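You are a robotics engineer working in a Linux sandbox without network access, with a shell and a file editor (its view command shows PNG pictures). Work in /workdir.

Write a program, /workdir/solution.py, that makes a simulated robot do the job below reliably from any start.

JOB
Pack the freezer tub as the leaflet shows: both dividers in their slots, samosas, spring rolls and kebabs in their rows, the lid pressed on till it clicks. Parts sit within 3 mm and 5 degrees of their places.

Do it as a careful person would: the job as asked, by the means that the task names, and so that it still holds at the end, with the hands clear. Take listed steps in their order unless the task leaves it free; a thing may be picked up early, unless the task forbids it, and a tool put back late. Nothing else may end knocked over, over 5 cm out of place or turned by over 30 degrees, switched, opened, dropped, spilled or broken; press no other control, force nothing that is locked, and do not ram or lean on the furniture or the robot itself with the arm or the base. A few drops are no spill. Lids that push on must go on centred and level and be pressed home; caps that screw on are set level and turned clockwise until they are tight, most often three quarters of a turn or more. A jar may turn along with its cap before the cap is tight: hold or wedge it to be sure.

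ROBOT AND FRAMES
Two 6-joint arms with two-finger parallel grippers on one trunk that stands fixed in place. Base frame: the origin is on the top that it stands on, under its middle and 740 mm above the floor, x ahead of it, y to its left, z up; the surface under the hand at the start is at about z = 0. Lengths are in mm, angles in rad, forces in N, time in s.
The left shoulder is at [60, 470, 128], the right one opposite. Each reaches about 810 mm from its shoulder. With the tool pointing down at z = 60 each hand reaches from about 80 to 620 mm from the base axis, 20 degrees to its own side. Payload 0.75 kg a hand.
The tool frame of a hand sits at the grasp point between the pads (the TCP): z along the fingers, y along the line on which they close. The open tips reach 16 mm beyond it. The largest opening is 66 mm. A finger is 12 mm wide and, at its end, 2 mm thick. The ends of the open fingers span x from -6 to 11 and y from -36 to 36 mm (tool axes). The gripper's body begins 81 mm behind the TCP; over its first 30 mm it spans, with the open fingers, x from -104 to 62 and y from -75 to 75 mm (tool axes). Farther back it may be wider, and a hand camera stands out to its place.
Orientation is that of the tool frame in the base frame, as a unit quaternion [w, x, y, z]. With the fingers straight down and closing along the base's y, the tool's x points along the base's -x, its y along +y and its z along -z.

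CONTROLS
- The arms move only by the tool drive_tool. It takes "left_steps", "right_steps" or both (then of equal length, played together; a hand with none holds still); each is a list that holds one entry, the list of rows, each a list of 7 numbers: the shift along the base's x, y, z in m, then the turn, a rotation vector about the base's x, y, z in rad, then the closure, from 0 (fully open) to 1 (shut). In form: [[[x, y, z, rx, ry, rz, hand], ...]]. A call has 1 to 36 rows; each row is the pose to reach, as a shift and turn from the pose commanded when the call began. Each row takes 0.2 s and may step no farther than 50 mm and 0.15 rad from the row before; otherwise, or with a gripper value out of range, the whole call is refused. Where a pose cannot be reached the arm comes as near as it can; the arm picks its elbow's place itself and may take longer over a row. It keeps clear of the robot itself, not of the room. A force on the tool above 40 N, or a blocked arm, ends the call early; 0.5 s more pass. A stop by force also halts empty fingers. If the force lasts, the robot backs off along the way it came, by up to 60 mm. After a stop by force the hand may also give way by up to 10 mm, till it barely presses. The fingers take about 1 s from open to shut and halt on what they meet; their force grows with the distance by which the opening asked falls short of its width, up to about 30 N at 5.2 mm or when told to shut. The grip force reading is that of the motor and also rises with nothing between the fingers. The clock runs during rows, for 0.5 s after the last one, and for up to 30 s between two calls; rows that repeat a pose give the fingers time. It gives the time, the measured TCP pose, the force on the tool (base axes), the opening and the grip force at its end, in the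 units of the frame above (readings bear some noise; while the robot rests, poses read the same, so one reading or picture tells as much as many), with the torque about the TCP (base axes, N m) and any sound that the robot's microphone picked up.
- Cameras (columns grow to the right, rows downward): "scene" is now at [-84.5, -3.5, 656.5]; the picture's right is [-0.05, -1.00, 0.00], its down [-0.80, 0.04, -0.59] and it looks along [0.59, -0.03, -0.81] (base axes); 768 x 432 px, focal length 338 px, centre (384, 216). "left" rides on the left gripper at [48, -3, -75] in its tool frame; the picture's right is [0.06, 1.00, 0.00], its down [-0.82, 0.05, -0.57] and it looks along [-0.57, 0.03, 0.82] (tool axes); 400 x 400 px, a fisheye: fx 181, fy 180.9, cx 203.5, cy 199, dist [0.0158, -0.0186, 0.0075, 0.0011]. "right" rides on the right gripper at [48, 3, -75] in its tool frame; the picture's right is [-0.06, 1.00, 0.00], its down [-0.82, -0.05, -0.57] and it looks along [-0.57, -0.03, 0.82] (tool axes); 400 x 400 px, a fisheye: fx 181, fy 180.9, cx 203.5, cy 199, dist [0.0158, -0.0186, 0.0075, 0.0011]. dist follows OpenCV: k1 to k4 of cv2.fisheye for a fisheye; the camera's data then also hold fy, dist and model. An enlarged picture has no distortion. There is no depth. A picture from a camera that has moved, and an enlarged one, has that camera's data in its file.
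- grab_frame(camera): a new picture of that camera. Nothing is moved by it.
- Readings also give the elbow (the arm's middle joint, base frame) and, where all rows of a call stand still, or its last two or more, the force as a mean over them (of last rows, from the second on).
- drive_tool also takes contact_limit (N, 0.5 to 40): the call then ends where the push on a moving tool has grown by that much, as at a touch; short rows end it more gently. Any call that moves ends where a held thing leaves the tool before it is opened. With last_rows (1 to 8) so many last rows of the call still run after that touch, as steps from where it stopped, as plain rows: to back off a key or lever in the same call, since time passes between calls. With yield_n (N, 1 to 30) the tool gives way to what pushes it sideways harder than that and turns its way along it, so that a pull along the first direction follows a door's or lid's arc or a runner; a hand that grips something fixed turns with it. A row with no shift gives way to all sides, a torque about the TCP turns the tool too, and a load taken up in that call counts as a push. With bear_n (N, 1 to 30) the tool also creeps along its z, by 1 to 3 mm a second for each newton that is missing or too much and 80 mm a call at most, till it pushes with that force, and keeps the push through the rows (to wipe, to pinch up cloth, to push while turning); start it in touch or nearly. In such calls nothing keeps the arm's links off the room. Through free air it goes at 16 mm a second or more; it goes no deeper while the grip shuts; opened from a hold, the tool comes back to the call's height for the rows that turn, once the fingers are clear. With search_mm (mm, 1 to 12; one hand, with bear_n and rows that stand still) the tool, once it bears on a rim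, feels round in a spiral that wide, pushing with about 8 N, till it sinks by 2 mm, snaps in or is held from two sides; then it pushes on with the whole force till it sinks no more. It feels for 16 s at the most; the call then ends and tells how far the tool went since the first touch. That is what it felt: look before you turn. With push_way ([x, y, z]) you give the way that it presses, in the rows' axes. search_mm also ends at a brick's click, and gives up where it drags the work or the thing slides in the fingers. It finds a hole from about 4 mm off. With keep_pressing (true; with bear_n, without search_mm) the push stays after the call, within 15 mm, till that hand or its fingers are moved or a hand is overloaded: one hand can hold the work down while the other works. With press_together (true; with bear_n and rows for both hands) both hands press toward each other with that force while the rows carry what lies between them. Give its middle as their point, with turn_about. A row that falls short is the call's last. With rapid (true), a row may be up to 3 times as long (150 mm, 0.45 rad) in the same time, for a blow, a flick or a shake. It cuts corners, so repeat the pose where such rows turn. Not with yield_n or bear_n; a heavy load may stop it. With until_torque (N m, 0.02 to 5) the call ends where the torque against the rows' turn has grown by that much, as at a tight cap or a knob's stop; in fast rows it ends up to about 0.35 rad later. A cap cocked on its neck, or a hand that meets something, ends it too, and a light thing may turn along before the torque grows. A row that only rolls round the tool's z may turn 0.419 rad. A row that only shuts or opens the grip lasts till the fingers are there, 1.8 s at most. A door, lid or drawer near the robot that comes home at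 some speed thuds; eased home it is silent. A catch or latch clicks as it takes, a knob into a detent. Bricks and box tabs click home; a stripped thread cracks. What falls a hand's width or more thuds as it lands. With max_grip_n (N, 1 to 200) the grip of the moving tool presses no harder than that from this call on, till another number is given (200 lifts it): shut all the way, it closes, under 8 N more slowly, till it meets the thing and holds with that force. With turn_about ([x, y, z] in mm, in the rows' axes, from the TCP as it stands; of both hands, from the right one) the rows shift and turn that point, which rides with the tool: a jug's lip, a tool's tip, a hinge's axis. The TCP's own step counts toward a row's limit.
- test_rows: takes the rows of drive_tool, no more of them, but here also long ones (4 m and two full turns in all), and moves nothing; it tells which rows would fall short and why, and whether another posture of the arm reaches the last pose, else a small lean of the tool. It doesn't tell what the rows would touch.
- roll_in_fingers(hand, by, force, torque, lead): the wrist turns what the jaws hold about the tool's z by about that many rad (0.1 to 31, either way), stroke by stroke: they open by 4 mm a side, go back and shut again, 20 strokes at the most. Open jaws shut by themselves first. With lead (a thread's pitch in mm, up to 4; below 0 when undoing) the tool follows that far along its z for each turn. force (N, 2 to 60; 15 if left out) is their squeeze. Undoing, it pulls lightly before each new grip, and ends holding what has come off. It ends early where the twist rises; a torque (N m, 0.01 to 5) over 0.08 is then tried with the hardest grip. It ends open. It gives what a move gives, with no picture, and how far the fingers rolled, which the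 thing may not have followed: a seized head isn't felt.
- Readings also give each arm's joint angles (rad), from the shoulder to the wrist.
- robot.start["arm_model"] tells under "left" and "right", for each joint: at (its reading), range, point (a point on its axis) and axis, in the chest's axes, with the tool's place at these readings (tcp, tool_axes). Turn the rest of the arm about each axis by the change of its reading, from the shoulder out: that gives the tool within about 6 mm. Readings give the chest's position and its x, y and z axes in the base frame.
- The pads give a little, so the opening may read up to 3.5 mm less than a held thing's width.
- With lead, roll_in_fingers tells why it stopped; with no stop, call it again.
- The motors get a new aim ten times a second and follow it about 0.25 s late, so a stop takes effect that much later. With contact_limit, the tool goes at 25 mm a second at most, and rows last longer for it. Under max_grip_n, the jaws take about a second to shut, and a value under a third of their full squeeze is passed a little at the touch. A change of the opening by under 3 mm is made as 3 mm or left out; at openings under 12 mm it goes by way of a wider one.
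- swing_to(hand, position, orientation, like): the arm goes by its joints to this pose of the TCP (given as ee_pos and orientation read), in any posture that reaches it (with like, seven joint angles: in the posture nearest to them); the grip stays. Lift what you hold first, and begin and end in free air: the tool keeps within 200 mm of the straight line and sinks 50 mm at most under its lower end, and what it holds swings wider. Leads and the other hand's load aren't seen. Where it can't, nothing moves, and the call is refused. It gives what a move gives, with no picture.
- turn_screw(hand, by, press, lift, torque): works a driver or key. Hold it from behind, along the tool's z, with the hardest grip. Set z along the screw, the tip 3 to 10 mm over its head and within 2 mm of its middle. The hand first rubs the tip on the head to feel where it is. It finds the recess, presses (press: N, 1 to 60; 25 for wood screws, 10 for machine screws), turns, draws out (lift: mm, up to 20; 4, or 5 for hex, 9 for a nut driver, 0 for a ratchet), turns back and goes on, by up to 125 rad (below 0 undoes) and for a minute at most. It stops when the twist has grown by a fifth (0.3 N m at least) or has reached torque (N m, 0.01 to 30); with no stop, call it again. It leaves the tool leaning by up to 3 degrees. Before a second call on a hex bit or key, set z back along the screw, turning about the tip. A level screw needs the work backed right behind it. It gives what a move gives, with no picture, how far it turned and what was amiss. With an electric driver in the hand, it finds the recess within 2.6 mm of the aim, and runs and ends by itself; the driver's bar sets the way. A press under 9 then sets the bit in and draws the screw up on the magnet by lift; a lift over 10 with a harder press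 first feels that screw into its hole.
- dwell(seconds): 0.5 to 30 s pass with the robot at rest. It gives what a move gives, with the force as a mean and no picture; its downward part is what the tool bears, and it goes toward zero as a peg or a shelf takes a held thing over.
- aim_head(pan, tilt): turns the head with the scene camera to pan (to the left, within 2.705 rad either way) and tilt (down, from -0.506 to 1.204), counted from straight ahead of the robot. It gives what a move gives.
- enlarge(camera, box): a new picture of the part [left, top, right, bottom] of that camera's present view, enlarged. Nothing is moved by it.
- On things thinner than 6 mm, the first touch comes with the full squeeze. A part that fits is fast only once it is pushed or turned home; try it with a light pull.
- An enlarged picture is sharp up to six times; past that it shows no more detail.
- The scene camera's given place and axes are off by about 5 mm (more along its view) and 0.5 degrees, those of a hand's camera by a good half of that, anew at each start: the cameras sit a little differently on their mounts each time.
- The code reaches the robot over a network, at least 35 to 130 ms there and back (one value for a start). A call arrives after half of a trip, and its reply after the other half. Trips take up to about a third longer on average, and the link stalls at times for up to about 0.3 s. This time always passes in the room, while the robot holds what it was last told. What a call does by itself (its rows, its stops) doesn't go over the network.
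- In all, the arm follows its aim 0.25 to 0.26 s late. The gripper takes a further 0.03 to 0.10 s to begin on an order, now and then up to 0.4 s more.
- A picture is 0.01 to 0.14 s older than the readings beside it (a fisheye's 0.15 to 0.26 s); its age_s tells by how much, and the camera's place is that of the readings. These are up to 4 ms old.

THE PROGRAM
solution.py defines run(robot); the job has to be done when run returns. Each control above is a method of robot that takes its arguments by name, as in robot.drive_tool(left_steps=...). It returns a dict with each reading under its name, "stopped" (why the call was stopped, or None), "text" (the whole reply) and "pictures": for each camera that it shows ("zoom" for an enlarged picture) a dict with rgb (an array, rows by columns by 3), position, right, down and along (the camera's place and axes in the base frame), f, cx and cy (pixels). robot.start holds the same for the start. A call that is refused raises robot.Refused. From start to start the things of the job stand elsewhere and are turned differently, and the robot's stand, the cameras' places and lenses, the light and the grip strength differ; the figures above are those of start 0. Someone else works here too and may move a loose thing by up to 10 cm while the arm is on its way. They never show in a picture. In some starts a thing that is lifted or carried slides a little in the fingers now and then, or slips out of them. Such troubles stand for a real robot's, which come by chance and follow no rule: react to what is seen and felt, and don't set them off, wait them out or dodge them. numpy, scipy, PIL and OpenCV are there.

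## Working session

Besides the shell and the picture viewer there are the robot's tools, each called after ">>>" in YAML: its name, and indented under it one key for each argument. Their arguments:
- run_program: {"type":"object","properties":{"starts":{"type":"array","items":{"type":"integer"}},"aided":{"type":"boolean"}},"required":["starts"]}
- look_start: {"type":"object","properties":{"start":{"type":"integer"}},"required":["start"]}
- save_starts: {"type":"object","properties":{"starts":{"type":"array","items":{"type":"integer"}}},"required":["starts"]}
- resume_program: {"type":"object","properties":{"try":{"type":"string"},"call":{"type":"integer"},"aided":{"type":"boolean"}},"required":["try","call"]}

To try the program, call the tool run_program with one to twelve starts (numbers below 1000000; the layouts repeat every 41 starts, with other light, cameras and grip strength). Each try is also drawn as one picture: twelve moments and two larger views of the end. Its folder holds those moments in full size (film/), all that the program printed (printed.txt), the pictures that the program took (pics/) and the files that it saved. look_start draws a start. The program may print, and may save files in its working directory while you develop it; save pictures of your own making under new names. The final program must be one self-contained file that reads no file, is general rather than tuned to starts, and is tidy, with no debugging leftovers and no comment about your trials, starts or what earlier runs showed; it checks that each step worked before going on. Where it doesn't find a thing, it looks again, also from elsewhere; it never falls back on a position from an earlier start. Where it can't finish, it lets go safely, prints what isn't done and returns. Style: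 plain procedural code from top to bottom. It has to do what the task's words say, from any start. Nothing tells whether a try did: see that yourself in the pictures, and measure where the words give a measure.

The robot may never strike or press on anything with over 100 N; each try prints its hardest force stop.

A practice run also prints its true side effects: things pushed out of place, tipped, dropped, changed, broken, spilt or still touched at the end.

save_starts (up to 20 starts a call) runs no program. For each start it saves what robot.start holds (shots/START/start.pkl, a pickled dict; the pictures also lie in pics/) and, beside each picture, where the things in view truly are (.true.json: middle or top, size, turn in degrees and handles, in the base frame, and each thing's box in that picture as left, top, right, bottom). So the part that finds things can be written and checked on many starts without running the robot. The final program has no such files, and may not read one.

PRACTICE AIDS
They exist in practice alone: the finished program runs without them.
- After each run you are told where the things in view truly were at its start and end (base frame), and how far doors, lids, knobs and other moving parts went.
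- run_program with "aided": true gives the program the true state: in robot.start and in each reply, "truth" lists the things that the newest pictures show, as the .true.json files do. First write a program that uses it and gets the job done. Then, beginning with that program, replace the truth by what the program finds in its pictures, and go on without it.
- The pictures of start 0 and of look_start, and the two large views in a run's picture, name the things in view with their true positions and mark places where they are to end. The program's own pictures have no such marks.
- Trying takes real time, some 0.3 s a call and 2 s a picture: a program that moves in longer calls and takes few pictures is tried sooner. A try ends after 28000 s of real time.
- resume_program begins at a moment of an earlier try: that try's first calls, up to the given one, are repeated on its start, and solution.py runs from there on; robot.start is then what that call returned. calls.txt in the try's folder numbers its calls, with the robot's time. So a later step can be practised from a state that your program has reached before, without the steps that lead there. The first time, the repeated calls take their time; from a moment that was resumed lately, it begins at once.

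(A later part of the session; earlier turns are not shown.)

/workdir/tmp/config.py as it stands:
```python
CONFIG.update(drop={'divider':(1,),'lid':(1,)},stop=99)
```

```bash
cd /workdir && ls && wc -l src/*.py && cat cfg.sh final.sh nt.sh && ls runs | tail -5
```

```text
__pycache__
an.py
base0.py
build.sh
cfg.sh
chk.py
cmp.py
dev.py
ed.py
final.sh
mont.py
nt.sh
pics
runs
shots
solution.py
src
start0
t1.py
t10.py
t11.py
t12.py
t13.py
t14.py
t15.py
t16.py
t17.py
t18.py
t19.py
t2.py
t20.py
t21.py
t22.py
t23.py
t24.py
t25.py
t26.py
t27.py
t28.py
t29.py
t3.py
t30.py
t31.py
t32.py
t33.py
t34.py
t35.py
t36.py
t37.py
t38.py
t39.py
t4.py
t40.py
t41.py
t42.py
t43.py
t44.py
t45.py
t46.py
t47.py
t48.py
t49.py
t5.py
t50.py
t51.py
t52.py
t53.py
t54.py
t55.py
t56.py
t57.py
t58.py
t59.py
t6.py
t60.py
t61.py
t62.py
t63.py
t64.py
t65.py
t66.py
t67.py
t68.py
t69.py
t7.py
t8.py
t9.py
tap.py
tmp
x1.py
x2.py
x3.py
x4.py
x5.py
x6.py
x7.py
x8.py
x9.py
xa.py
  145 src/a_geom.py
  274 src/b_vision.py
  114 src/c_things.py
   61 src/collect.py
   69 src/d_arm.py
  179 src/e_motion.py
  107 src/f_setup.py
  231 src/g_world.py
  236 src/h_plan.py
  382 src/i_act.py
  111 src/j_run.py
 1909 total
#!/bin/sh
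# cfg.sh "python dict items" : build the dev solution with this test configuration
cd /workdir && echo "CONFIG.update($1)" > tmp/config.py && ./build.sh cmp.py tap.py tmp/config.py
#!/bin/sh
# final.sh : the program without development lines
cd /workdir && cat src/[a-z]_*.py | grep -v '#D$' > solution.py && python -m py_compile solution.py && wc -l solution.py
#!/bin/sh
# nt.sh run start [grep pattern]
sed -E 's/array\(//g; s/\.0\b//g; s/([0-9])\. /\1 /g; s/([0-9])\.\]/\1]/g; s/([0-9])\.,/\1,/g; s/,//g; s/ +/ /g; s/\[ /[/g; s/ \]/]/g; s/-0([] ])/0\1/g; s/[()]//g' /workdir/runs/$1_start$2/notes.txt | grep -E "${3:-.}" | cut -c1-${4:-170}
035_start130
035_start132
035_start135
035_start137
035_start140
```

```bash
cd /workdir && cat src/a_geom.py src/b_vision.py
```

```text
"""Pack the freezer tub: two dividers, three rows of food, then the lid.

Poses are 4 x 4 matrices in the base frame, in mm. The arms' readings are too coarse for the job, so
the cameras and the arms are first calibrated on the tub, and each part is then measured by fitting its
outline to the pictures: before the grasp, in the hand and at its place.
"""
import contextlib
import itertools

import cv2
import numpy as np
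from scipy.ndimage import gaussian_filter
from scipy.optimize import least_squares
from scipy.spatial import ConvexHull, cKDTree
from scipy.spatial.transform import Rotation

inv = np.linalg.inv
norm = np.linalg.norm
rad = np.radians
UP = np.array([0.0, 0.0, 1.0])


# ---------------------------------------------------------------- poses

def pose(turn=np.eye(3), place=(0, 0, 0)):
    T = np.eye(4)
    T[:3, :3], T[:3, 3] = turn, place
    return T


def spin(vector):
    return Rotation.from_rotvec(vector).as_matrix()


def flat_pose(x, y, z, yaw=0.0):
    return pose(spin(UP * yaw), (x, y, z))


def small_pose(step):
    return pose(spin(step[3:6]), step[:3])


def nudged(T, step):
    """T shifted along the base's axes and turned about its own origin."""
    return pose(spin(step[3:6]) @ T[:3, :3], T[:3, 3] + step[:3])


def raised(T, height):
    return pose(T[:3, :3], T[:3, 3] + UP * height)


def backed(tool, distance):
    return tool @ flat_pose(0, 0, -distance)


def difference(A, B):
    """The step that nudges B to A."""
    return np.r_[A[:3, 3] - B[:3, 3], Rotation.from_matrix(A[:3, :3] @ B[:3, :3].T).as_rotvec()]


def apply(T, points):
    return np.asarray(points, float) @ T[:3, :3].T + T[:3, 3]


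def yaw_of(T):
    return np.arctan2(T[1, 0] - T[0, 1], T[0, 0] + T[1, 1])


def tilt_of(T):
    return np.arccos(min(1.0, abs(T[2, 2])))


def right_way_up(T):
    return T if T[2, 2] > 0 else T @ np.diag([1, -1, -1, 1])


def unit(vectors):
    return vectors / (norm(vectors, axis=-1, keepdims=True) + 1e-12)


def wrap(angle, period=2 * np.pi):
    return (angle + period / 2) % period - period / 2


def pointing_down(yaw=0.0, lean=(0.0, 0.0)):
    """Tool axes with the fingers down, turned by yaw and then leant about the base's x and y."""
    return spin([lean[0], lean[1], 0]) @ spin(UP * yaw) @ np.diag([-1.0, 1.0, -1.0])


# ---------------------------------------------------------------- the arms' geometry

SIDE = {"left": 1, "right": -1}
SHOULDER = {"left": np.array([60.0, 470.0, 128.0]), "right": np.array([60.0, -470.0, 128.0])}
UPPER_ARM, FOREARM, HAND = np.array([60.0, 0.0, 300.0]), 300.0, 199.7
JOINT_LOW = np.array([-3.05, -1.81, 0.04, -3.05, -1.83, -3.05])
JOINT_HIGH = np.array([3.05, 1.22, 3.10, 3.05, 2.19, 3.05])


def about_y(angle):
    c, s = np.cos(angle), np.sin(angle)
    return np.array([[c, 0, s], [0, 1, 0], [-s, 0, c]])


def about_z(angle):
    c, s = np.cos(angle), np.sin(angle)
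    return np.array([[c, -s, 0], [s, c, 0], [0, 0, 1]])


def chain(arm, q):
    """The tool's pose at these joint angles, and a point and the direction of each joint's axis."""
    waist = about_z(q[0])
    upper = waist @ about_y(q[1])
    fore = upper @ about_y(q[2])
    rolled = fore @ about_z(q[3])
    tool = rolled @ about_y(q[4]) @ about_z(q[5])
    elbow = SHOULDER[arm] + upper @ UPPER_ARM
    wrist = elbow + fore[:, 2] * FOREARM
    points = np.array([SHOULDER[arm], SHOULDER[arm], elbow, wrist, wrist, wrist])
    axes = np.array([UP, waist[:, 1], waist[:, 1], fore[:, 2], rolled[:, 1], tool[:, 2]])
    return pose(tool, wrist + tool[:, 2] * HAND), points, axes


def forward(arm, q):
    return chain(arm, q)[0]


def jacobian(arm, q):
    T, points, axes = chain(arm, q)
    return np.c_[np.cross(axes, T[:3, 3] - points), axes].T


def backward(arm, T):
    """Joint angles for a tool pose, with the elbow up; NaN where it is out of reach."""
    wrist = T[:3, 3] - T[:3, 2] * HAND - SHOULDER[arm]
    span, upper = norm(wrist), norm(UPPER_ARM)
    if not 100 < span < upper + FOREARM - 1:
        return np.full(6, np.nan)
    waist = np.arctan2(wrist[1], wrist[0])
    slope = np.arctan2(np.hypot(wrist[0], wrist[1]), wrist[2])
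    rise = np.arccos((upper ** 2 + span ** 2 - FOREARM ** 2) / (2 * upper * span))
    drop = np.arccos((FOREARM ** 2 + span ** 2 - upper ** 2) / (2 * FOREARM * span))
    shoulder = slope - rise - np.arctan2(UPPER_ARM[0], UPPER_ARM[2])
    rest = (about_z(waist) @ about_y(slope + drop)).T @ T[:3, :3]
    return np.array([waist, shoulder, slope + drop - shoulder, np.arctan2(rest[1, 2], rest[0, 2]),
                     np.arccos(np.clip(rest[2, 2], -1, 1)), np.arctan2(rest[2, 1], -rest[2, 0])])


# ---------------------------------------------------------------- pictures

WOOD = np.array([0.21, 0.33])


def project(picture, points):
    """Pixels of points that are given in the camera's frame."""
    flat, depth = points[..., :2], points[..., 2:]
    if picture.get("model") == "fisheye":
        radius = norm(flat, axis=-1, keepdims=True) + 1e-9
        angle = np.arctan2(radius, depth)
        flat = flat / radius * angle * np.polyval([*picture["dist"][::-1], 1], angle ** 2)
    else:
        flat = flat / np.maximum(depth, 1e-3)
    return flat * [picture["f"], picture.get("fy", picture["f"])] + [picture["cx"], picture["cy"]]


def pixels_of(picture, points):
    return project(picture, apply(inv(picture["eye"]), points))


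def in_view(picture, pixels, rim=3):
    height, width = picture["rgb"].shape[:2]
    inside = (pixels > rim).all(-1) & (pixels < [width - rim, height - rim]).all(-1)
    if picture.get("model") == "fisheye":
        inside &= norm(pixels - [picture["cx"], picture["cy"]], axis=-1) < 0.485 * width - rim
    return inside


def sample(image, pixels):
    return cv2.remap(image, pixels.astype(np.float32), None, cv2.INTER_LINEAR, borderMode=cv2.BORDER_REPLICATE)


def colours(rgb, blur):
    """Redness, yellowness and brightness on a log scale: the first two hardly change in a shadow."""
    log = np.log(cv2.GaussianBlur(rgb.astype(np.float32), (0, 0), blur) + 4)
    return log[..., 0] - log[..., 1], log[..., 1] - log[..., 2], log[..., 1]


def colour_cast(rgb):
    """The colour that this camera gives the wooden table."""
    red, yellow, light = colours(rgb, 1.5)
    hues = np.c_[red.ravel(), yellow.ravel()][(light.ravel() > 4.2) & (rgb.max(2).ravel() < 250)]
    wood = WOOD
    for width in (0.2, 0.12, 0.08):
        close = hues[norm(hues - wood, axis=1) < width]
        wood = np.median(close, 0) if len(close) else wood
    return wood


def ramp(values, zero, one):
    return np.clip((values - zero) / (one - zero), 0, 1)


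def without_cracks(picture, image):
    size = int(2.5 * picture["f"] / picture["range"]) * 2 + 1
    return cv2.morphologyEx(image.astype(np.float32), cv2.MORPH_CLOSE, cv2.getStructuringElement(cv2.MORPH_ELLIPSE, (size, size)))


def cue(picture, name):
    """An image that is high on the named material and low around it. In glare, red and then green are cut off and tell less."""
    if name not in picture:
        red, yellow, light = colours(picture["rgb"], 0.7 if name in ("bright", "dark") else 1.0)
        red, yellow = red - picture["cast"][0], yellow - picture["cast"][1]
        warm = ramp(red + yellow, -0.35, -0.08) * ramp(light, 2.9, 3.4)
        if name == "pastry":
            glare = ramp(cv2.GaussianBlur(picture["rgb"].astype(np.float32), (0, 0), 1.0), 240, 250)
            pale = sum(ramp(yellow - 2 * red * weight, 0.01, 0.11) for weight in (1, 1 - glare[..., 0])) / 2
            shining = glare[..., 1] * ramp(yellow + min(0.285, picture["cast"][1]), 0.05, 0.12)
            image = np.maximum(warm * pale * ramp(yellow, 0.75, 0.55), shining)
            image = np.maximum(image, glare[..., 0] * without_cracks(picture, image))
        elif name == "meat":
            image = without_cracks(picture, warm * ramp(red - 0.25 * yellow, 0.02, 0.11) * ramp(yellow, -0.25, -0.1))
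        elif name == "teal":
            image = ramp(yellow - red, -0.03, 0.3) * ramp(red, -0.18, -0.28)
        elif name == "mat":
            image = ramp(red + yellow, -0.15, -0.55)
        else:
            image = np.exp(light) / cv2.GaussianBlur(np.exp(light), (0, 0), 10) * (2.5 if name == "bright" else -2.5)
        picture[name] = image.astype(np.float32)
    return picture[name]


def top_view(picture, name, height, corner, size, scale):
    """The cue as it would lie on a level plane; rows run along x and columns along y, from corner on."""
    rows, columns = np.mgrid[:size[0], :size[1]]
    points = np.dstack([corner[0] + rows * scale, corner[1] + columns * scale, np.full(size, height)])
    pixels = pixels_of(picture, points)
    return np.where(in_view(picture, pixels, 0), sample(cue(picture, name), pixels), np.float32(np.nan))


# ---------------------------------------------------------------- outlines and fitting them

def box_points(x, y, z):
    return np.array(list(itertools.product(x, y, z)), float)


def block(points):
    """A convex body as its planes: a point lies inside where all of them give less than zero."""
    return np.unique(ConvexHull(points).equations.round(5), axis=0)


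def box(x, y, z):
    return np.c_[np.vstack([-np.eye(3), np.eye(3)]), [x[0], y[0], z[0], -x[1], -y[1], -z[1]]]


def surface(points, step=2.0):
    """Points spread evenly over a convex body."""
    spots = []
    for corners in points[ConvexHull(points).simplices]:
        count = int(norm(corners - np.roll(corners, 1, 0), axis=1).max() / step * 1.5) + 1
        first, second = np.triu_indices(count + 1)
        spots.append(np.c_[first, second - first, count - second] / count @ corners)
    spots = np.vstack(spots)
    return spots[np.unique((spots / step).round(), axis=0, return_index=True)[1]]


def moved_blocks(T, blocks):
    back = inv(T)
    return [planes @ back for planes in blocks]


def hidden(origin, points, blocks, margin):
    """Which points a block hides from the origin."""
    covered = np.zeros(len(points), bool)
    for planes in blocks:
        start = planes[:, :3] @ origin + planes[:, 3] - margin
        slope = (points - origin) @ planes[:, :3].T + 1e-9
        cut = -start / slope
        covered |= np.where(slope < 0, cut, 0).max(1).clip(0) < np.where(slope > 0, cut, 1).min(1).clip(None, 1)
    return covered


def line(start, end, step):
    """Points along an edge, each with the edge's direction. Seen from above, the thing lies on its left."""
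    start, end = np.array(start, float), np.array(end, float)
    shares = np.linspace(0, 1, max(2, int(norm(end - start) / step) + 1))[:, None]
    return np.c_[start + shares * (end - start), np.tile(unit(end - start), (len(shares), 1))]


def rectangle(half_x, half_y, z, corner, step):
    turns = np.array([[1, 0, 0], [0, 1, 0], [-1, 0, 0], [0, -1, 0], [1, 0, 0]])
    half = np.array([half_x, half_y, 0])
    return np.vstack([line(out * half - along * (half - corner) + UP * z, out * half + along * (half - corner) + UP * z, step)
                      for out, along in zip(turns, turns[1:])])


def silhouette(points, M, count=60, least=0):
    """Points and directions along the outline of a convex body that lies at M in the camera's frame."""
    seen = apply(M, points)
    way = unit(unit(seen).mean(0))
    if (seen @ way).min() < 1:
        way = -M[:3, 2]
    across = unit(np.cross(way, [0.6, 0.8, 0]))
    flat = seen @ np.c_[np.cross(way, across), across] / np.maximum(seen @ way, 1)[:, None]
    ring = cv2.convexHull((flat * 1000).astype(np.float32), returnPoints=False).ravel()
    ring = np.r_[ring, ring[0]]
    length = np.r_[0, np.cumsum(norm(np.diff(flat[ring], axis=0), axis=1))]
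    marks = (np.arange(count) + 0.5) / count * length[-1]
    marks = np.r_[marks, (length[:-1] + np.outer((np.arange(least) + 1) / (least + 1), np.diff(length))).ravel()]
    side = np.searchsorted(length, marks) - 1
    along = points[ring[side + 1]] - points[ring[side]]
    share = (marks - length[side]) / (length[side + 1] - length[side] + 1e-12)
    return np.c_[points[ring[side]] + share[:, None] * along, unit(along)]


def find_edges(picture, name, edges, M, reach):
    """For the edge points in sight: where the cue drops most within reach (mm) of them, and by how much.

    The lid's rim passes for the mat's edge, so a wide search leaves that out where something teal is near.
    """
    points = apply(M, edges[:, :3])
    at = project(picture, points)
    keep = in_view(picture, at) & (points[:, 2] > 0)
    keep[keep] = ~hidden(picture["eye"][:3, 3], apply(picture["eye"], points[keep]), picture["blocks"], 1.0 + reach / 3)
    edges, points, at = edges[keep], points[keep], at[keep]
    if not len(edges):
        return np.zeros((0, 9))
    out = unit(project(picture, points + 0.1 * edges[:, 3:] @ M[:3, :3].T) - at) @ [[0, 1], [-1, 0]]
    scale = picture["f"] / norm(points, axis=1)
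    width = np.maximum(reach * scale, 2.0)
    steps = np.linspace(-1, 1, 41)
    spots = at[:, None] + (width[:, None] * steps)[..., None] * out[:, None]
    gap = (np.maximum(1.2, width / 8)[:, None] * out)[:, None]
    drop = sample(cue(picture, name), spots - gap) - sample(cue(picture, name), spots + gap)
    best = (drop * (1 - 0.3 * steps ** 2)).argmax(1)
    rows = np.arange(len(best))
    strength = drop[rows, best] * (np.abs(steps[best]) < 1) * in_view(picture, spots[rows, best], 0)
    found = np.c_[edges[:, :3], spots[rows, best], out, np.maximum(0.5, 0.3 * scale), strength]
    return found[sample(cue(picture, "teal"), spots).max(1) < 0.5] if name == "mat" and reach > 2 else found


def align(views, placed, x, reaches):
    """Refine the unknowns x, each about 1 at most, so that outlines lie on the edges in pictures.

    A view is a picture and an outline; placed(x) gives each outline's pose in its camera's frame.
    Returns the unknowns and the share of the outlines that was found.
    """
    for reach in reaches:
        found = [np.vstack([find_edges(picture, name, edges, M, reach) for name, edges in outline(M)])
                 for (picture, outline), M in zip(views, placed(x))]

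        def misses(values):
            return np.concatenate([((project(picture, apply(M, f[:, :3])) - f[:, 3:5]) * f[:, 5:7]).sum(1) / f[:, 7]
                                   for (picture, _), M, f in zip(views, placed(values), found)])

        trust = ramp(np.vstack(found)[:, 8], 0.08, 0.3)
        start, miss = x, misses(x)
        slopes = np.array([misses(x + 1e-3 * step) - miss for step in np.eye(len(x))]).T / 1e-3
        spread = max(1.0, reach / 1.5)
        for width in (3, 2, 1.5, 1.5):
            left = (miss + slopes @ (x - start)) / spread
            weights = 0.3 * trust / (1 + (left / width) ** 2) / spread ** 2
            x = np.linalg.solve(slopes.T @ (slopes * weights[:, None]) + np.eye(len(x)),
                                slopes.T @ (weights * (slopes @ start - miss)))
    good = (trust > 0.5) & (np.abs(misses(x)) < 3)
    return x, good.sum() / max(len(good), 20)


def locate(pictures, outline, T, spread, reaches):
    """A thing's pose, from a guess T that is off by about spread (shifts and turns, base axes)."""
    eyes = [inv(picture["eye"]) for picture in pictures]
    x, share = align([(picture, outline) for picture in pictures],
                     lambda x: [eye @ nudged(T, x * spread) for eye in eyes], np.zeros(6), reaches)
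    return nudged(T, x * spread), share


def small_patches(view, scale):
    """A top view without the patches that are too wide for a food, such as a cloth of its colour."""
    wide = cv2.erode(cv2.GaussianBlur(view, (0, 0), 7 / scale), np.ones((int(60 / scale),) * 2))
    return (view - cv2.dilate(wide, np.ones((int(100 / scale),) * 2))).clip(0)


def candidates(picture, name, points, height, yaws, count, hollow=False):
    """The likeliest level poses of a body at this height: where its outline has the cue inside and not around it."""
    scale, corner, size = 2.5, np.array([-20.0, -800.0]), (280, 640)
    level = height + points[:, 2].mean()
    view = top_view(picture, name, level, corner, size, scale)
    middle = corner + scale * np.argwhere(np.isfinite(view)).mean(0)
    view = np.nan_to_num(view, nan=np.nanpercentile(view, 30))
    view = small_patches(view, scale) if name == "pastry" else view
    eye, scores, gap = picture["eye"][:3, 3], [], 1 + int(np.ptp(points[:, :2], axis=0).min() / 100)
    for yaw in yaws:
        rays = apply(flat_pose(*middle, height, yaw), points) - eye
        shadow = ((eye + rays * (level - eye[2]) / rays[:, 2:])[:, :2] - middle) / scale
        half = np.abs(shadow).max(0).astype(int) + 2 * gap + 4
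        inside = np.zeros(2 * half + 1, np.float32)
        ring = cv2.convexHull(((shadow + half)[:, ::-1] * 8).round().astype(np.int32))
        cv2.fillConvexPoly(inside, ring, 1, shift=3)
        if hollow:
            inside -= cv2.erode(inside, np.ones((7, 7)))
        around = cv2.dilate(inside, np.ones((4 * gap + 5,) * 2)) - cv2.dilate(inside, np.ones((2 * gap + 1,) * 2))
        scores.append(cv2.filter2D(view, -1, inside / inside.sum() - around / around.sum(), borderType=cv2.BORDER_REPLICATE))
    best, turn, poses = np.max(scores, 0), np.argmax(scores, 0), []
    while len(poses) < count and (best.max() > 0.3 or not poses):
        row, column = np.unravel_index(best.argmax(), size)
        poses.append(flat_pose(*corner + scale * np.array([row, column]), height, yaws[turn[row, column]]))
        cv2.circle(best, (int(column), int(row)), 9, -1, -1)
    return poses


def blobs(pictures, name, count):
    """The spots in space at which the pictures agree best on a small patch of the cue."""
    scale, corner, size = 4.0, np.array([-20.0, -700.0, 8.0]), (170, 350)
    views = np.array([[top_view(picture, name, corner[2] + scale * level, corner, size, scale) for level in range(14)] for picture in pictures])
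    shared = np.nansum(views, 0) / np.maximum(np.isfinite(views).sum(0), 2)
    score, spots = gaussian_filter(np.dstack([small_patches(view, scale) for view in shared]), 1.7), []
    for _ in range(count):
        row, column, level = np.unravel_index(score.argmax(), score.shape)
        spots.append(corner + scale * np.array([row, column, level]))
        score[max(0, row - 8):row + 9, max(0, column - 8):column + 9] = -1
    return spots
```

```bash
cd /workdir && cat src/c_things.py src/d_arm.py src/e_motion.py src/f_setup.py
```

```text
# ---------------------------------------------------------------- the parts
# The tub's frame has its origin under its middle, x toward the far wall and y toward the samosas.
# A food's and a divider's frame has its origin in the middle of it; the lid's lies under its middle.

MAT_X, MAT_Y, MAT_TOP = 170.0, 430.0, 12.0
TUB_X, TUB_Y, TUB_TOP, TUB_WALL, TUB_FLOOR = 113.2, 135.2, 42.0, 2.8, 4.0
SLOTS = (49.0, -56.0)
RIBS = [(x, 61, 121) for x in (-36, 36)] + [(x, *y) for x in (-54, 0, 54) for y in ((-43.5, 36.5), (-123, -67))]
LID_X, LID_Y, SKIRT = 117.3, 139.3, 11.8
LEAFLET_WIDTH, LEAFLET_LEAN, LEAFLET_FOOT = 420.0, 0.423, 208.0


def rounded(outline, height, power, inset):
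    """A convex body with this outline at half its height, which draws in toward the top and the bottom."""
    angles = np.linspace(-np.pi / 2, np.pi / 2, 9)
    bend = lambda values: np.sign(values) * np.abs(values) ** (2 / power)
    return np.vstack([np.c_[outline * (1 - np.array(inset) * (1 - bend(np.cos(angle)))),
                            np.full(len(outline), height / 2 * bend(np.sin(angle)))] for angle in angles])


def rounded_polygon(corners, radius):
    angles = np.arange(24) * np.pi / 12
    ways = np.c_[np.cos(angles + 0.13), np.sin(angles + 0.13)]
    return np.array(corners)[(ways @ np.array(corners).T).argmax(1)] + radius * ways


def slab(half_x, half_y, radius, layers):
    """A box with round corners, built of layers that are each given by their height and inset."""
    corners = list(itertools.product((radius - half_x, half_x - radius), (radius - half_y, half_y - radius)))
    return np.vstack([np.c_[rounded_polygon(corners, radius - inset), np.full(24, z)] for z, inset in layers])


MAT = slab(MAT_X, MAT_Y, 5, [(0, 4), (1.2, 1.4), (4, 0), (8, 0), (10.8, 1.2), (12, 4)])
TUB = slab(TUB_X, TUB_Y, 4, [(0, 3.9), (1.2, 1.2), (4, 0), (TUB_TOP, 0)])
TUB_RIM = rectangle(TUB_X, TUB_Y, TUB_TOP, 8, 4)
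KNOB = slab(8, 34, 2.5, [(SKIRT, 0), (26.5, 0), (28.3, 0.7), (29, 2.4)])

SHAPES = {
    "divider": box_points((-109.5, 109.5), (-1.5, 1.5), (-18, 18)),
    "samosa": rounded(rounded_polygon([29.7 * about_z(k * 2 * np.pi / 3)[:2, 0] for k in range(3)], 3.95), 21, 1.75, 0.49),
    "spring roll": rounded(rounded_polygon(list(itertools.product((-33.8, 33.8), (-8.1, 8.1))), 5.35), 22.6, 2.45, (0.08, 0.88)),
    "kebab": rounded(rounded_polygon([(0, 0)], 20.65), 18, 2.75, 0.37),
    "lid": box_points((-LID_X, LID_X), (-LID_Y, LID_Y), (0, SKIRT)),
}
PLANES = {kind: block(points) for kind, points in SHAPES.items()}
SURFACES = {kind: surface(KNOB if kind == "lid" else points) for kind, points in SHAPES.items()}
MATERIAL = {"divider": "teal", "samosa": "pastry", "spring roll": "pastry", "kebab": "meat", "lid": "teal"}
SYMMETRY = {"divider": 2, "samosa": 3, "spring roll": 2, "kebab": 24, "lid": 2}
FOODS = ("samosa", "spring roll", "kebab")

PLACES = ([("divider", flat_pose(0, y, TUB_FLOOR + 18)) for y in SLOTS]
          + [("samosa", flat_pose(x + 0.3, 91, TUB_FLOOR + 10.5)) for x in (72, 0, -72)]
          + [("spring roll", flat_pose(x, -3.5, TUB_FLOOR + 11.5, np.pi / 2)) for x in (81, 27, -27, -81)]
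          + [("kebab", flat_pose(x, -94.8, TUB_FLOOR + 9)) for x in (81, 27, -27, -81)]
          + [("lid", flat_pose(0, 0, TUB_TOP - 7.6))])

TUB_WALLS = ([box(sorted((side * TUB_X, side * (TUB_X - TUB_WALL))), (-TUB_Y, TUB_Y), (0, TUB_TOP)) for side in (1, -1)]
             + [box((-TUB_X, TUB_X), sorted((side * TUB_Y, side * (TUB_Y - TUB_WALL))), (0, TUB_TOP)) for side in (1, -1)])
TUB_RAILS = [box(x, (y - 5, y + 5), (0, 38)) for x in ((-TUB_X, -103), (103, TUB_X)) for y in SLOTS]
TUB_BOTTOM = ([box((-TUB_X, TUB_X), (-TUB_Y, TUB_Y), (0, TUB_FLOOR))]
              + [box((x - 1.5, x + 1.5), y, (0, TUB_FLOOR + 4)) for x, *y in RIBS])
RACK = [box((-84, 84), (-35, 35), (0, 20))] + [box((x - 9, x + 9), (y - 5, y + 5), (0, 33)) for x in (-67, 67) for y in (-20, 20)]
MAT_SLABS = [box((-MAT_X + inset, MAT_X - inset), (-MAT_Y + inset, MAT_Y - inset), (0, top)) for inset, top in ((0, 9.5), (1.5, MAT_TOP))]
LEAFLET = [box((0, 60), (-LEAFLET_WIDTH / 2, LEAFLET_WIDTH / 2), (0, 300))]
TABLE_AND_ROBOT = ([box((-1000, 1000), (-1500, 1500), (-50, 0)), box((-40, 50), (-45, 45), (0, 700))]
                   + [box((x - half, x + half), (y - half, y + half), (0, top))
                      for x, y, _ in SHOULDER.values() for half, top in ((90, 20), (55, 190))])
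SOLIDS = {"divider": [box((-109.5, 109.5), (-1.5, 1.5), (-18, 18))],
          "lid": [box((-LID_X, LID_X), (-LID_Y, LID_Y), (0, SKIRT)), box((-8, 8), (-34, 34), (0, 29))]}


def outline_of(kind):
    counts = {"divider": (100, 5), "lid": (240, 0)}.get(kind, (60, 0))
    bodies = [(SHAPES[kind], *counts)] + [(KNOB, 40, 0)] * (kind == "lid")
    return lambda M: [(MATERIAL[kind], silhouette(points, M, count, least)) for points, count, least in bodies]


def mat_outline(M):
    return [("mat", silhouette(MAT, M, 240))]


def tub_outline(M):
    return [("bright", silhouette(TUB, M, 240))]


def rim_outline(M):
    return [("bright", TUB_RIM)]


# ---------------------------------------------------------------- the hand, in its tool frame

TIP, TIP_MIDDLE, FINGER_SLOPE = 15.8, 3.5, np.arctan(0.44)
MOUNT = {name: pose(Rotation.from_matrix([[0.0585 * side, -0.8162, -0.5748], [0.9983, 0.0483 * side, 0.033 * side],
                                          [0.0009 * side, -0.5757, 0.8177]]).as_matrix(), (47.7, -2.3 * side, -75.6))
         for name, side in SIDE.items()}
PALM = block(box_points((-104, 20), (-75, 75), (-200, -66)))


def finger_points(opening, side, length=75.0):
    """One finger: a wedge that widens from its tip upward."""
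    return np.vstack([box_points((-1.4 - 0.362 * h, 8.5 + 0.2 * h),
                                 side * (opening / 2 + np.array([0.1 * h, 1.6 + 0.44 * h])), (TIP - h,)) for h in (0, length)])


FINGER = block(finger_points(0, 1))
FINGER_EDGES = np.linspace(*finger_points(0, 1).reshape(2, 4, 3), 51).reshape(-1, 3)
BODY = np.vstack([rectangle(87, 75, z, 0, 8)[:, :3] - [17, 0, 0] for z in (-72, -110, -150)])
RAIL = np.vstack([rectangle(43, 75, z, 0, 8)[:, :3] + [7, 0, 0] for z in (-80, -110)])


def hand_blocks(opening):
    return [PALM] + [block(finger_points(opening, side)) for side in (1, -1)]


# ---------------------------------------------------------------- what an arm's readings mean
# An arm is a dict. Its "errors" are the offsets of its joints, of the hand on the wrist and of its base.

ERROR_SPREAD = np.array([0.025] * 6 + [4, 4, 4, 0.02, 0.02, 0.02] + [6, 6, 2])


def true_pose(arm, q, errors=None):
    errors = arm["errors"] if errors is None else errors
    return pose(place=errors[12:]) @ forward(arm["name"], q + errors[:6]) @ small_pose(errors[6:12])


def joints_for(arm, T):
    errors = arm["errors"]
    return backward(arm["name"], pose(place=-errors[12:]) @ T @ inv(small_pose(errors[6:12]))) - errors[:6]


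def fit_mount(arm, pictures):
    """Where the hand's camera sits, from pictures of the fingers at different openings."""
    spread = np.array([3, 3, 3, 0.004, 0.004, 0.004])
    nominal = MOUNT[arm["name"]]
    pictures = [dict(picture, eye=nominal, blocks=[]) for picture in pictures for side in (1, -1)]
    places = [pose(np.diag([1.0, side, 1.0]), (0, side * picture["opening"] / 2, 0))
              for picture, side in zip(pictures, itertools.cycle((1, -1)))]

    def outline(M):
        edges = silhouette(finger_points(0, 1, 45), M)
        return [("dark", edges[edges[:, 2] > TIP - 38])]

    x, _ = align([(picture, outline) for picture in pictures], lambda x: [inv(nudged(nominal, x * spread)) @ T for T in places],
                 np.zeros(6), (8, 6, 4, 2, 1, 0.5))
    return nudged(nominal, x * spread)


def aimed(picture, marks):
    """The camera's pose, turned so that the landmarks' outlines lie best on the picture's edges."""
    turns = Rotation.from_rotvec(rad(list(itertools.product(np.arange(-8, 8.1, 1), repeat=3)))).as_matrix()
    score = np.zeros(len(turns))
    for outline, T in marks:
        M = inv(picture["eye"]) @ T
        (name, edges), = outline(M)
        edges = edges[~hidden(picture["eye"][:3, 3], apply(T, edges[:, :3]), picture["blocks"], 4)][::3]
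        rays = unit(apply(M, edges[:, :3]))
        out = unit(np.cross(rays, edges[:, 3:] @ M[:3, :3].T))
        soft = cv2.GaussianBlur(cue(picture, name), (0, 0), 1.5)
        inner, outer = (project(picture, (rays + shift * out) @ turns) for shift in (-0.02, 0.02))
        score += ((sample(soft, inner) - sample(soft, outer)).clip(0, 0.8) * in_view(picture, outer)).sum(1)
    return picture["eye"] @ pose(turns[score.argmax()])


def fit_errors(arm, pictures, marks):
    """The arm's errors, from pictures of landmarks taken at known joint angles, and the share of them found."""
    def eyes(x):
        return [true_pose(arm, picture["q"], x * ERROR_SPREAD) @ arm["mount"] for picture in pictures]

    def misses(x):
        return np.concatenate([x] + [difference(eye, seen) * [0.3, 0.3, 0.3, 100, 100, 100] for eye, seen in zip(eyes(x), sighted)])

    sighted, spread = [], np.array([8, 8, 8, 0.02, 0.02, 0.02])
    for picture in pictures:
        eye = aimed(picture, marks)
        x, _ = align([(picture, outline) for outline, _ in marks],
                     lambda x: [inv(nudged(eye, x * spread)) @ T for _, T in marks], np.zeros(6), (10, 8, 6, 4, 3))
        sighted.append(nudged(eye, x * spread))
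    x = least_squares(misses, np.zeros(len(ERROR_SPREAD)), loss="soft_l1", max_nfev=30).x
    x, share = align([(picture, outline) for picture in pictures for outline, _ in marks],
                     lambda x: [inv(eye) @ T for eye in eyes(x) for _, T in marks], x, (6, 4, 3, 2, 1.5))
    return x * ERROR_SPREAD, share


# ---------------------------------------------------------------- moving an arm
# The joints are soft and stick: one moves only while its command leads it by a certain angle.
# So each row carries that lead, and what is still missing after a move is learnt as a "trim".

FULL_OPENING = 66.0


def take_reading(arm, reply):
    name = arm["name"]
    w, x, y, z = reply[name + "_orientation"]
    read = pose(Rotation.from_quat([x, y, z, w]).as_matrix(), reply[name + "_ee_pos"])
    q = np.array(reply[name + "_joint angles"])[[0, 1, 3, 4, 5, 6]] * joint_signs(name)
    arm["q"] = q + np.linalg.lstsq(jacobian(name, q), difference(read, forward(name, q)), rcond=1e-5)[0]
    arm["tool"] = true_pose(arm, arm["q"])
    arm["opening"] = reply[name + "_gripper_width"]
    arm["force"] = np.array(reply[name + "_force"])


def joint_signs(name):
    return np.array([-SIDE[name], 1, 1, -SIDE[name], 1, -SIDE[name]])


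def lead(q, ways):
    """How far the command must lie from joints that are to move these ways (1 or -1), or to rest (0)."""
    reach = (UPPER_ARM @ about_y(q[1])[0] + FOREARM * np.sin(q[1] + q[2])) / 500
    sag = np.array([0, -2.5 - 15 * reach, -8, 0, 0, 0])
    friction = np.array([2.4, 6 + 6 * reach, 7, 2, 2.8, 1.5])
    return (sag + ways * friction) / 1000


def swing(robot, arm, T):
    """Go to a pose in free air, in the usual posture; the command is known exactly after it."""
    q = joints_for(arm, T)
    command = forward(arm["name"], q + lead(q, 0))
    x, y, z, w = Rotation.from_matrix(command[:3, :3]).as_quat()
    like = np.insert(q * joint_signs(arm["name"]), 2, 0)
    reply = robot.swing_to(hand=arm["name"], position=command[:3, 3].tolist(), orientation=[w, x, y, z], like=like.tolist())
    take_reading(arm, reply)
    arm["command"], arm["stopped"] = command, reply["stopped"]


def send(robot, arm, commands, **options):
    """Play commanded poses as rows, in as many calls as it takes. False if the robot stopped or fell short."""
    rows = []
    for command in commands:
        last = rows[-1] if rows else arm["command"]
        step = difference(command, last)
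        parts = int(max(norm(step[:3]) / 45, norm(step[3:]) / 0.14)) + 1
        rows += [nudged(last, step * (part + 1) / parts) for part in range(parts)]
    for first in range(0, len(rows), 20):
        batch = rows[first:first + 20]
        steps = [[*(difference(command, arm["command"]) * [1e-3, 1e-3, 1e-3, 1, 1, 1]).tolist(), float(arm["closure"])]
                 for command in batch]
        reply = robot.drive_tool(**{arm["name"] + "_steps": [steps]}, **options)
        take_reading(arm, reply)
        arm["command"], arm["reply"] = batch[-1], reply
        arm["heard"] += reply.get("heard") or ""
        if reply["stopped"]:
            arm["command"], arm["stopped"] = forward(arm["name"], arm["q"]), reply["stopped"]
        if reply["stopped"] or "out of reach" in reply["text"]:
            note("   SHORT", [v for k, v in reply.items() if "reach" in k])  #D
            return False
    return True


def follow(robot, arm, path, **options):
    """Lead the joints through a list of angles and rest on the last. An arm that was stopped stays so till that is cleared."""
    if arm["stopped"] or not np.isfinite(path).all():
        return False
    last, joints, aims = arm["q"], np.arange(6), []
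    for q in path:
        ways = np.sign(q - last).astype(int) * (np.abs(q - last) > 3e-4)
        aims.append(q + lead(q, ways) + arm["trim"][ways, joints])
        last = q
    jog = np.array([0, 0.004, 0, 0, 0, 0]) * (ways[1] == 0)
    aims += [aims[-1] + jog, aims[-1] - jog, last + lead(last, 0)]
    done = send(robot, arm, [forward(arm["name"], aim) for aim in aims], **options)
    if done and np.abs(last - arm["q"]).max() < 0.015:
        arm["trim"][ways, joints] += 0.5 * (last - arm["q"]).clip(-0.005, 0.005) * (ways != 0)
        arm["trim"] = arm["trim"].clip(-0.008, 0.008)
    return done


def straight(arm, T, step=12.0, start=None):
    """Joint angles along the straight line to T; the last steps are short."""
    start = arm["tool"] if start is None else start
    way = difference(T, start)
    count = int(max(norm(way[:3]) / step, norm(way[3:]) / 0.08)) + 1
    shares = np.r_[np.arange(1, count), count - 0.4, count] / count
    return [joints_for(arm, nudged(start, way * share)) for share in shares]


def within_reach(arm, T, span=575):
    """T, drawn toward the shoulder as far as the arm's length demands."""
    wrist = T[:3, 3] - T[:3, 2] * HAND - SHOULDER[arm["name"]] - arm["errors"][12:]
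    allowed = np.sqrt(span ** 2 - wrist[2] ** 2) / norm(wrist[:2])
    return nudged(T, np.r_[wrist[:2] * min(0, allowed - 1), 0, 0, 0, 0])


def across(arm, start, end):
    """Joint angles along the straight line between two poses; the tool turns the way that its joints allow."""
    first, last = joints_for(arm, start), joints_for(arm, end)
    if not np.isfinite(last - first).all():
        return [last - first]
    count = int(max(np.abs(last - first) / [0.08, 0.08, 0.1, 0.12, 0.12, 0.12])) + 2
    path = []
    for share in np.arange(1, count + 1) / count:
        T = true_pose(arm, first + share * (last - first))
        path.append(joints_for(arm, within_reach(arm, pose(T[:3, :3], (start + share * (end - start))[:3, 3]), 592)))
    return path


def travel(robot, arm, T, height=110):
    start, end = (within_reach(arm, raised(P, max(0, height - P[2, 3])), 592) for P in (arm["tool"], T))
    path = straight(arm, start, 25) + across(arm, start, end)
    return follow(robot, arm, path + (straight(arm, T, 20, end) if end[2, 3] > T[2, 3] else []))


def settle(robot, arm, T, close=0.5, level=1.0, tries=5):
    """Bring the tool to T: to within close (mm) sideways and level in height. The wrist makes the finest moves."""
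    for _ in range(tries):
        miss = difference(T, arm["tool"])
        if norm(miss[:2]) < close and abs(miss[2]) < level and abs(miss[5]) < 0.005 and norm(miss[3:5]) < 0.015:
            return True
        slopes = jacobian(arm["name"], arm["q"] + arm["errors"][:6])
        step = np.r_[0, 0, 0, np.linalg.solve(slopes[[0, 1, 5], 3:], miss[[0, 1, 5]])]
        left = miss - slopes @ step
        if abs(left[2]) > level or norm(left[3:5]) > 0.012:
            step = joints_for(arm, T) - arm["q"]
        if not follow(robot, arm, [arm["q"] + step * (np.abs(step) > 8e-4)]):
            break
    return norm(difference(T, arm["tool"])[:3]) < 2 * max(close, level)


def wriggle(robot, arm, tool, top, bottom, radius, turns):
    """Sink from one height above a pose to another, while the wrist leads the tool round in circles and twists it."""
    path = []
    for share in np.arange(1, 8 * turns + 1) / (8 * turns):
        q, angle = joints_for(arm, raised(tool, top + share * (bottom - top))), 2 * np.pi * turns * share
        circle = radius * min(1, turns * share) * np.array([np.cos(angle), np.sin(angle), 0.004 * np.sin(0.6 * angle)])
        path.append(q + np.r_[0, 0, 0, np.linalg.solve(jacobian(arm["name"], q)[[0, 1, 5], 3:], circle)])
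    return follow(robot, arm, path + [joints_for(arm, raised(tool, bottom))])


def holding(arm):
    asked = FULL_OPENING * (1 - arm["closure"])
    return arm["opening"] > (asked + 4 if asked else 0.8)


def set_opening(robot, arm, opening, force=200, rows=1):
    arm["closure"], arm["stopped"] = 1 - opening / FULL_OPENING, None
    send(robot, arm, [arm["command"]] * rows, max_grip_n=force)


# ---------------------------------------------------------------- taking pictures

def hand_picture(robot, arm, box=None):
    reply = robot.enlarge(camera=arm["name"], box=box) if box else robot.grab_frame(camera=arm["name"])
    return dict(next(iter(reply["pictures"].values())), eye=arm["tool"] @ arm["mount"], cast=arm["cast"], range=110,
                q=arm["q"], opening=arm["opening"], blocks=moved_blocks(arm["tool"], hand_blocks(arm["opening"])))


def box_around(picture, points, least=0):
    """The part of a camera's view that shows these points."""
    pixels = pixels_of(picture, points)
    middle, half = (pixels.max(0) + pixels.min(0)) / 2, np.maximum(np.ptp(pixels, axis=0), least) / 2
    size = np.array(picture["rgb"].shape[1::-1])
    return [int(value) for value in np.r_[(middle - half).clip(0, size - 30), (middle + half).clip(30, size)]]


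def close_up(robot, arm, points):
    return hand_picture(robot, arm, box_around(dict(arm["lens"], eye=arm["tool"] @ arm["mount"]), points))


def scene_picture(robot, scene, points):
    zoom = robot.enlarge(camera="scene", box=box_around(scene, points))["pictures"]["zoom"]
    return dict(zoom, eye=scene["eye"], cast=scene["cast"], range=750, blocks=[])


# ---------------------------------------------------------------- calibration

def rest_pose(arm):
    return pose(pointing_down(), (300, SIDE[arm["name"]] * 560, 200))


def new_arm(robot, name):
    arm = {"name": name, "errors": np.zeros(len(ERROR_SPREAD)), "mount": MOUNT[name], "cast": WOOD, "closure": 0.0,
           "trim": np.zeros((3, 6)), "heard": ""}
    swing(robot, arm, rest_pose(arm))
    arm["lens"] = hand_picture(robot, arm)
    arm["cast"] = colour_cast(hand_picture(robot, arm, [80, 40, 320, 280])["rgb"])
    return arm


def tub_picture(robot, scene, tub):
    return scene_picture(robot, scene, apply(tub, box_points((-135, 135), (-160, 160), (0, 50))))


def table_pictures(robot, scene):
    return [scene_picture(robot, scene, box_points((10, 660), y, (0,))) for y in ((-170, 520), (-660, 130))]


def fit_tub(picture, tub, outline=rim_outline):
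    return locate([picture], outline, tub, np.array([5, 5, 1e-3, 1e-5, 1e-5, 0.03]), (5, 4, 3, 2, 1.5))


def search_tub(picture):
    """The tub anywhere in a picture. Its ribs and the leaflet look like its rim, so many fits are compared."""
    guess, = candidates(picture, "bright", TUB, MAT_TOP, rad(np.arange(-45, 46, 3)), 1)
    guess, _ = locate([picture], tub_outline, guess, np.array([10, 10, 1e-3, 1e-5, 1e-5, 0.06]), (14, 10, 6, 4))
    fits = [fit_tub(picture, guess @ flat_pose(x, 0, 0), lambda M: rim_outline(M) + tub_outline(M)) for x in range(-56, 33, 4)]
    return max(fits, key=lambda fit: fit[1])[0]


def level_scene(scene, things, views):
    """Correct the scene camera's height and tilt by level things of known size; a view ends with its thing's number."""
    def corrected(x):
        return (nudged(scene["eye"], np.r_[0, 0, 8 * x[0], 0.01 * x[1:3], 0]),
                [nudged(T, np.r_[15 * step[:2], 0, 0, 0, 0.03 * step[2]]) for T, step in zip(things, x[3:].reshape(-1, 3))])

    def placed(x):
        eye, poses = corrected(x)
        return [inv(eye) @ poses[number] for _, _, number in views]

    x, _ = align([view[:2] for view in views], placed, np.zeros(3 + 3 * len(things)), (8, 6, 6, 4, 3, 2, 1.5))
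    scene["eye"], poses = corrected(x)
    return poses


def look_at_table(robot, pan, tilt, lift):
    """Aim and calibrate the scene camera, from a guess at its height's error. Returns the world without its parts, or None."""
    robot.aim_head(pan=pan, tilt=tilt)
    scene = robot.grab_frame(camera="scene")["pictures"]["scene"]
    axes = Rotation.from_matrix(np.c_[scene["right"], scene["down"], scene["along"]]).as_matrix()
    scene = dict(scene, eye=pose(axes, scene["position"] + UP * lift), cast=WOOD, range=750, blocks=[])
    halves = table_pictures(robot, scene)
    scene["cast"] = colour_cast(np.vstack([picture["rgb"] for picture in halves]))
    mat, = candidates(scene, "mat", MAT, 0, rad(np.arange(-6, 7, 1)), 1)
    mat, _ = locate([scene], mat_outline, mat, np.array([10, 10, 1e-3, 1e-5, 1e-5, 0.03]), (14, 10, 6))
    views = [(dict(picture, cast=scene["cast"]), mat_outline, 0) for picture in halves]
    mat, = level_scene(scene, [mat], views)
    world = {"scene": scene, "tub": search_tub(scene), "parts": [], "failures": []}
    picture, share = find_tub(robot, world)
    world["mat"], world["tub"] = level_scene(scene, [mat, world["tub"]], views + [(picture, rim_outline, 1)])
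    world["leaflet"] = find_leaflet(scene, world["mat"])
    return world if share > 0.8 else None


def calibration_poses(arm, mat, tub):
    side = SIDE[arm["name"]]
    around_tub = [(-40, 0, 170, 0, 0, 0), (-60, 40, 120, 0, 0, 0), (-20, 70, 130, -60, 0, 0), (-50, -10, 130, 50, 0, 0),
                  (0, 30, 120, 0, -15, 10), (-30, 70, 120, -100, 0, 0)]
    around_mat = [(60, 330, 120, 40, 0, 0), (-130, 260, 120, 110, 0, 0), (-200, 60, 120, -40, 0, 0)]
    return [within_reach(arm, pose(pointing_down(rad(side * yaw), rad([side * roll, pitch])), (T[0, 3] + x, T[1, 3] + side * y, z)))
            for T, views in ((tub, around_tub), (mat, around_mat)) for x, y, z, yaw, roll, pitch in views]


def calibration_pictures(robot, arm, mat, tub):
    pictures = []
    for T in calibration_poses(arm, mat, tub):
        travel(robot, arm, T)
        if not pictures:
            fingers = []
            for opening in (26, FULL_OPENING):
                set_opening(robot, arm, opening, rows=3)
                fingers.append(hand_picture(robot, arm, [110, 110, 290, 290]))
            arm["mount"] = fit_mount(arm, fingers)
        pictures.append(hand_picture(robot, arm))
    travel(robot, arm, rest_pose(arm))
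    return pictures


def calibrate(robot, world, arm):
    """Find an arm's errors; it is done again if the tub was moved meanwhile. Says whether it worked."""
    for _ in range(3):
        tub = world["tub"]
        pictures = calibration_pictures(robot, arm, world["mat"], tub)
        find_tub(robot, world)
        arm["errors"], share = fit_errors(arm, pictures, [(tub_outline, world["tub"]), (mat_outline, world["mat"])])
        take_reading(arm, arm["reply"])
        note(arm["name"], "calibrated", share, "tub moved", difference(world["tub"], tub)[:2], np.degrees(arm["errors"][:6]))  #D
        if share > 0.7 and norm((world["tub"] - tub)[:3, 3]) < 1.5:
            break
    return share > 0.6
```

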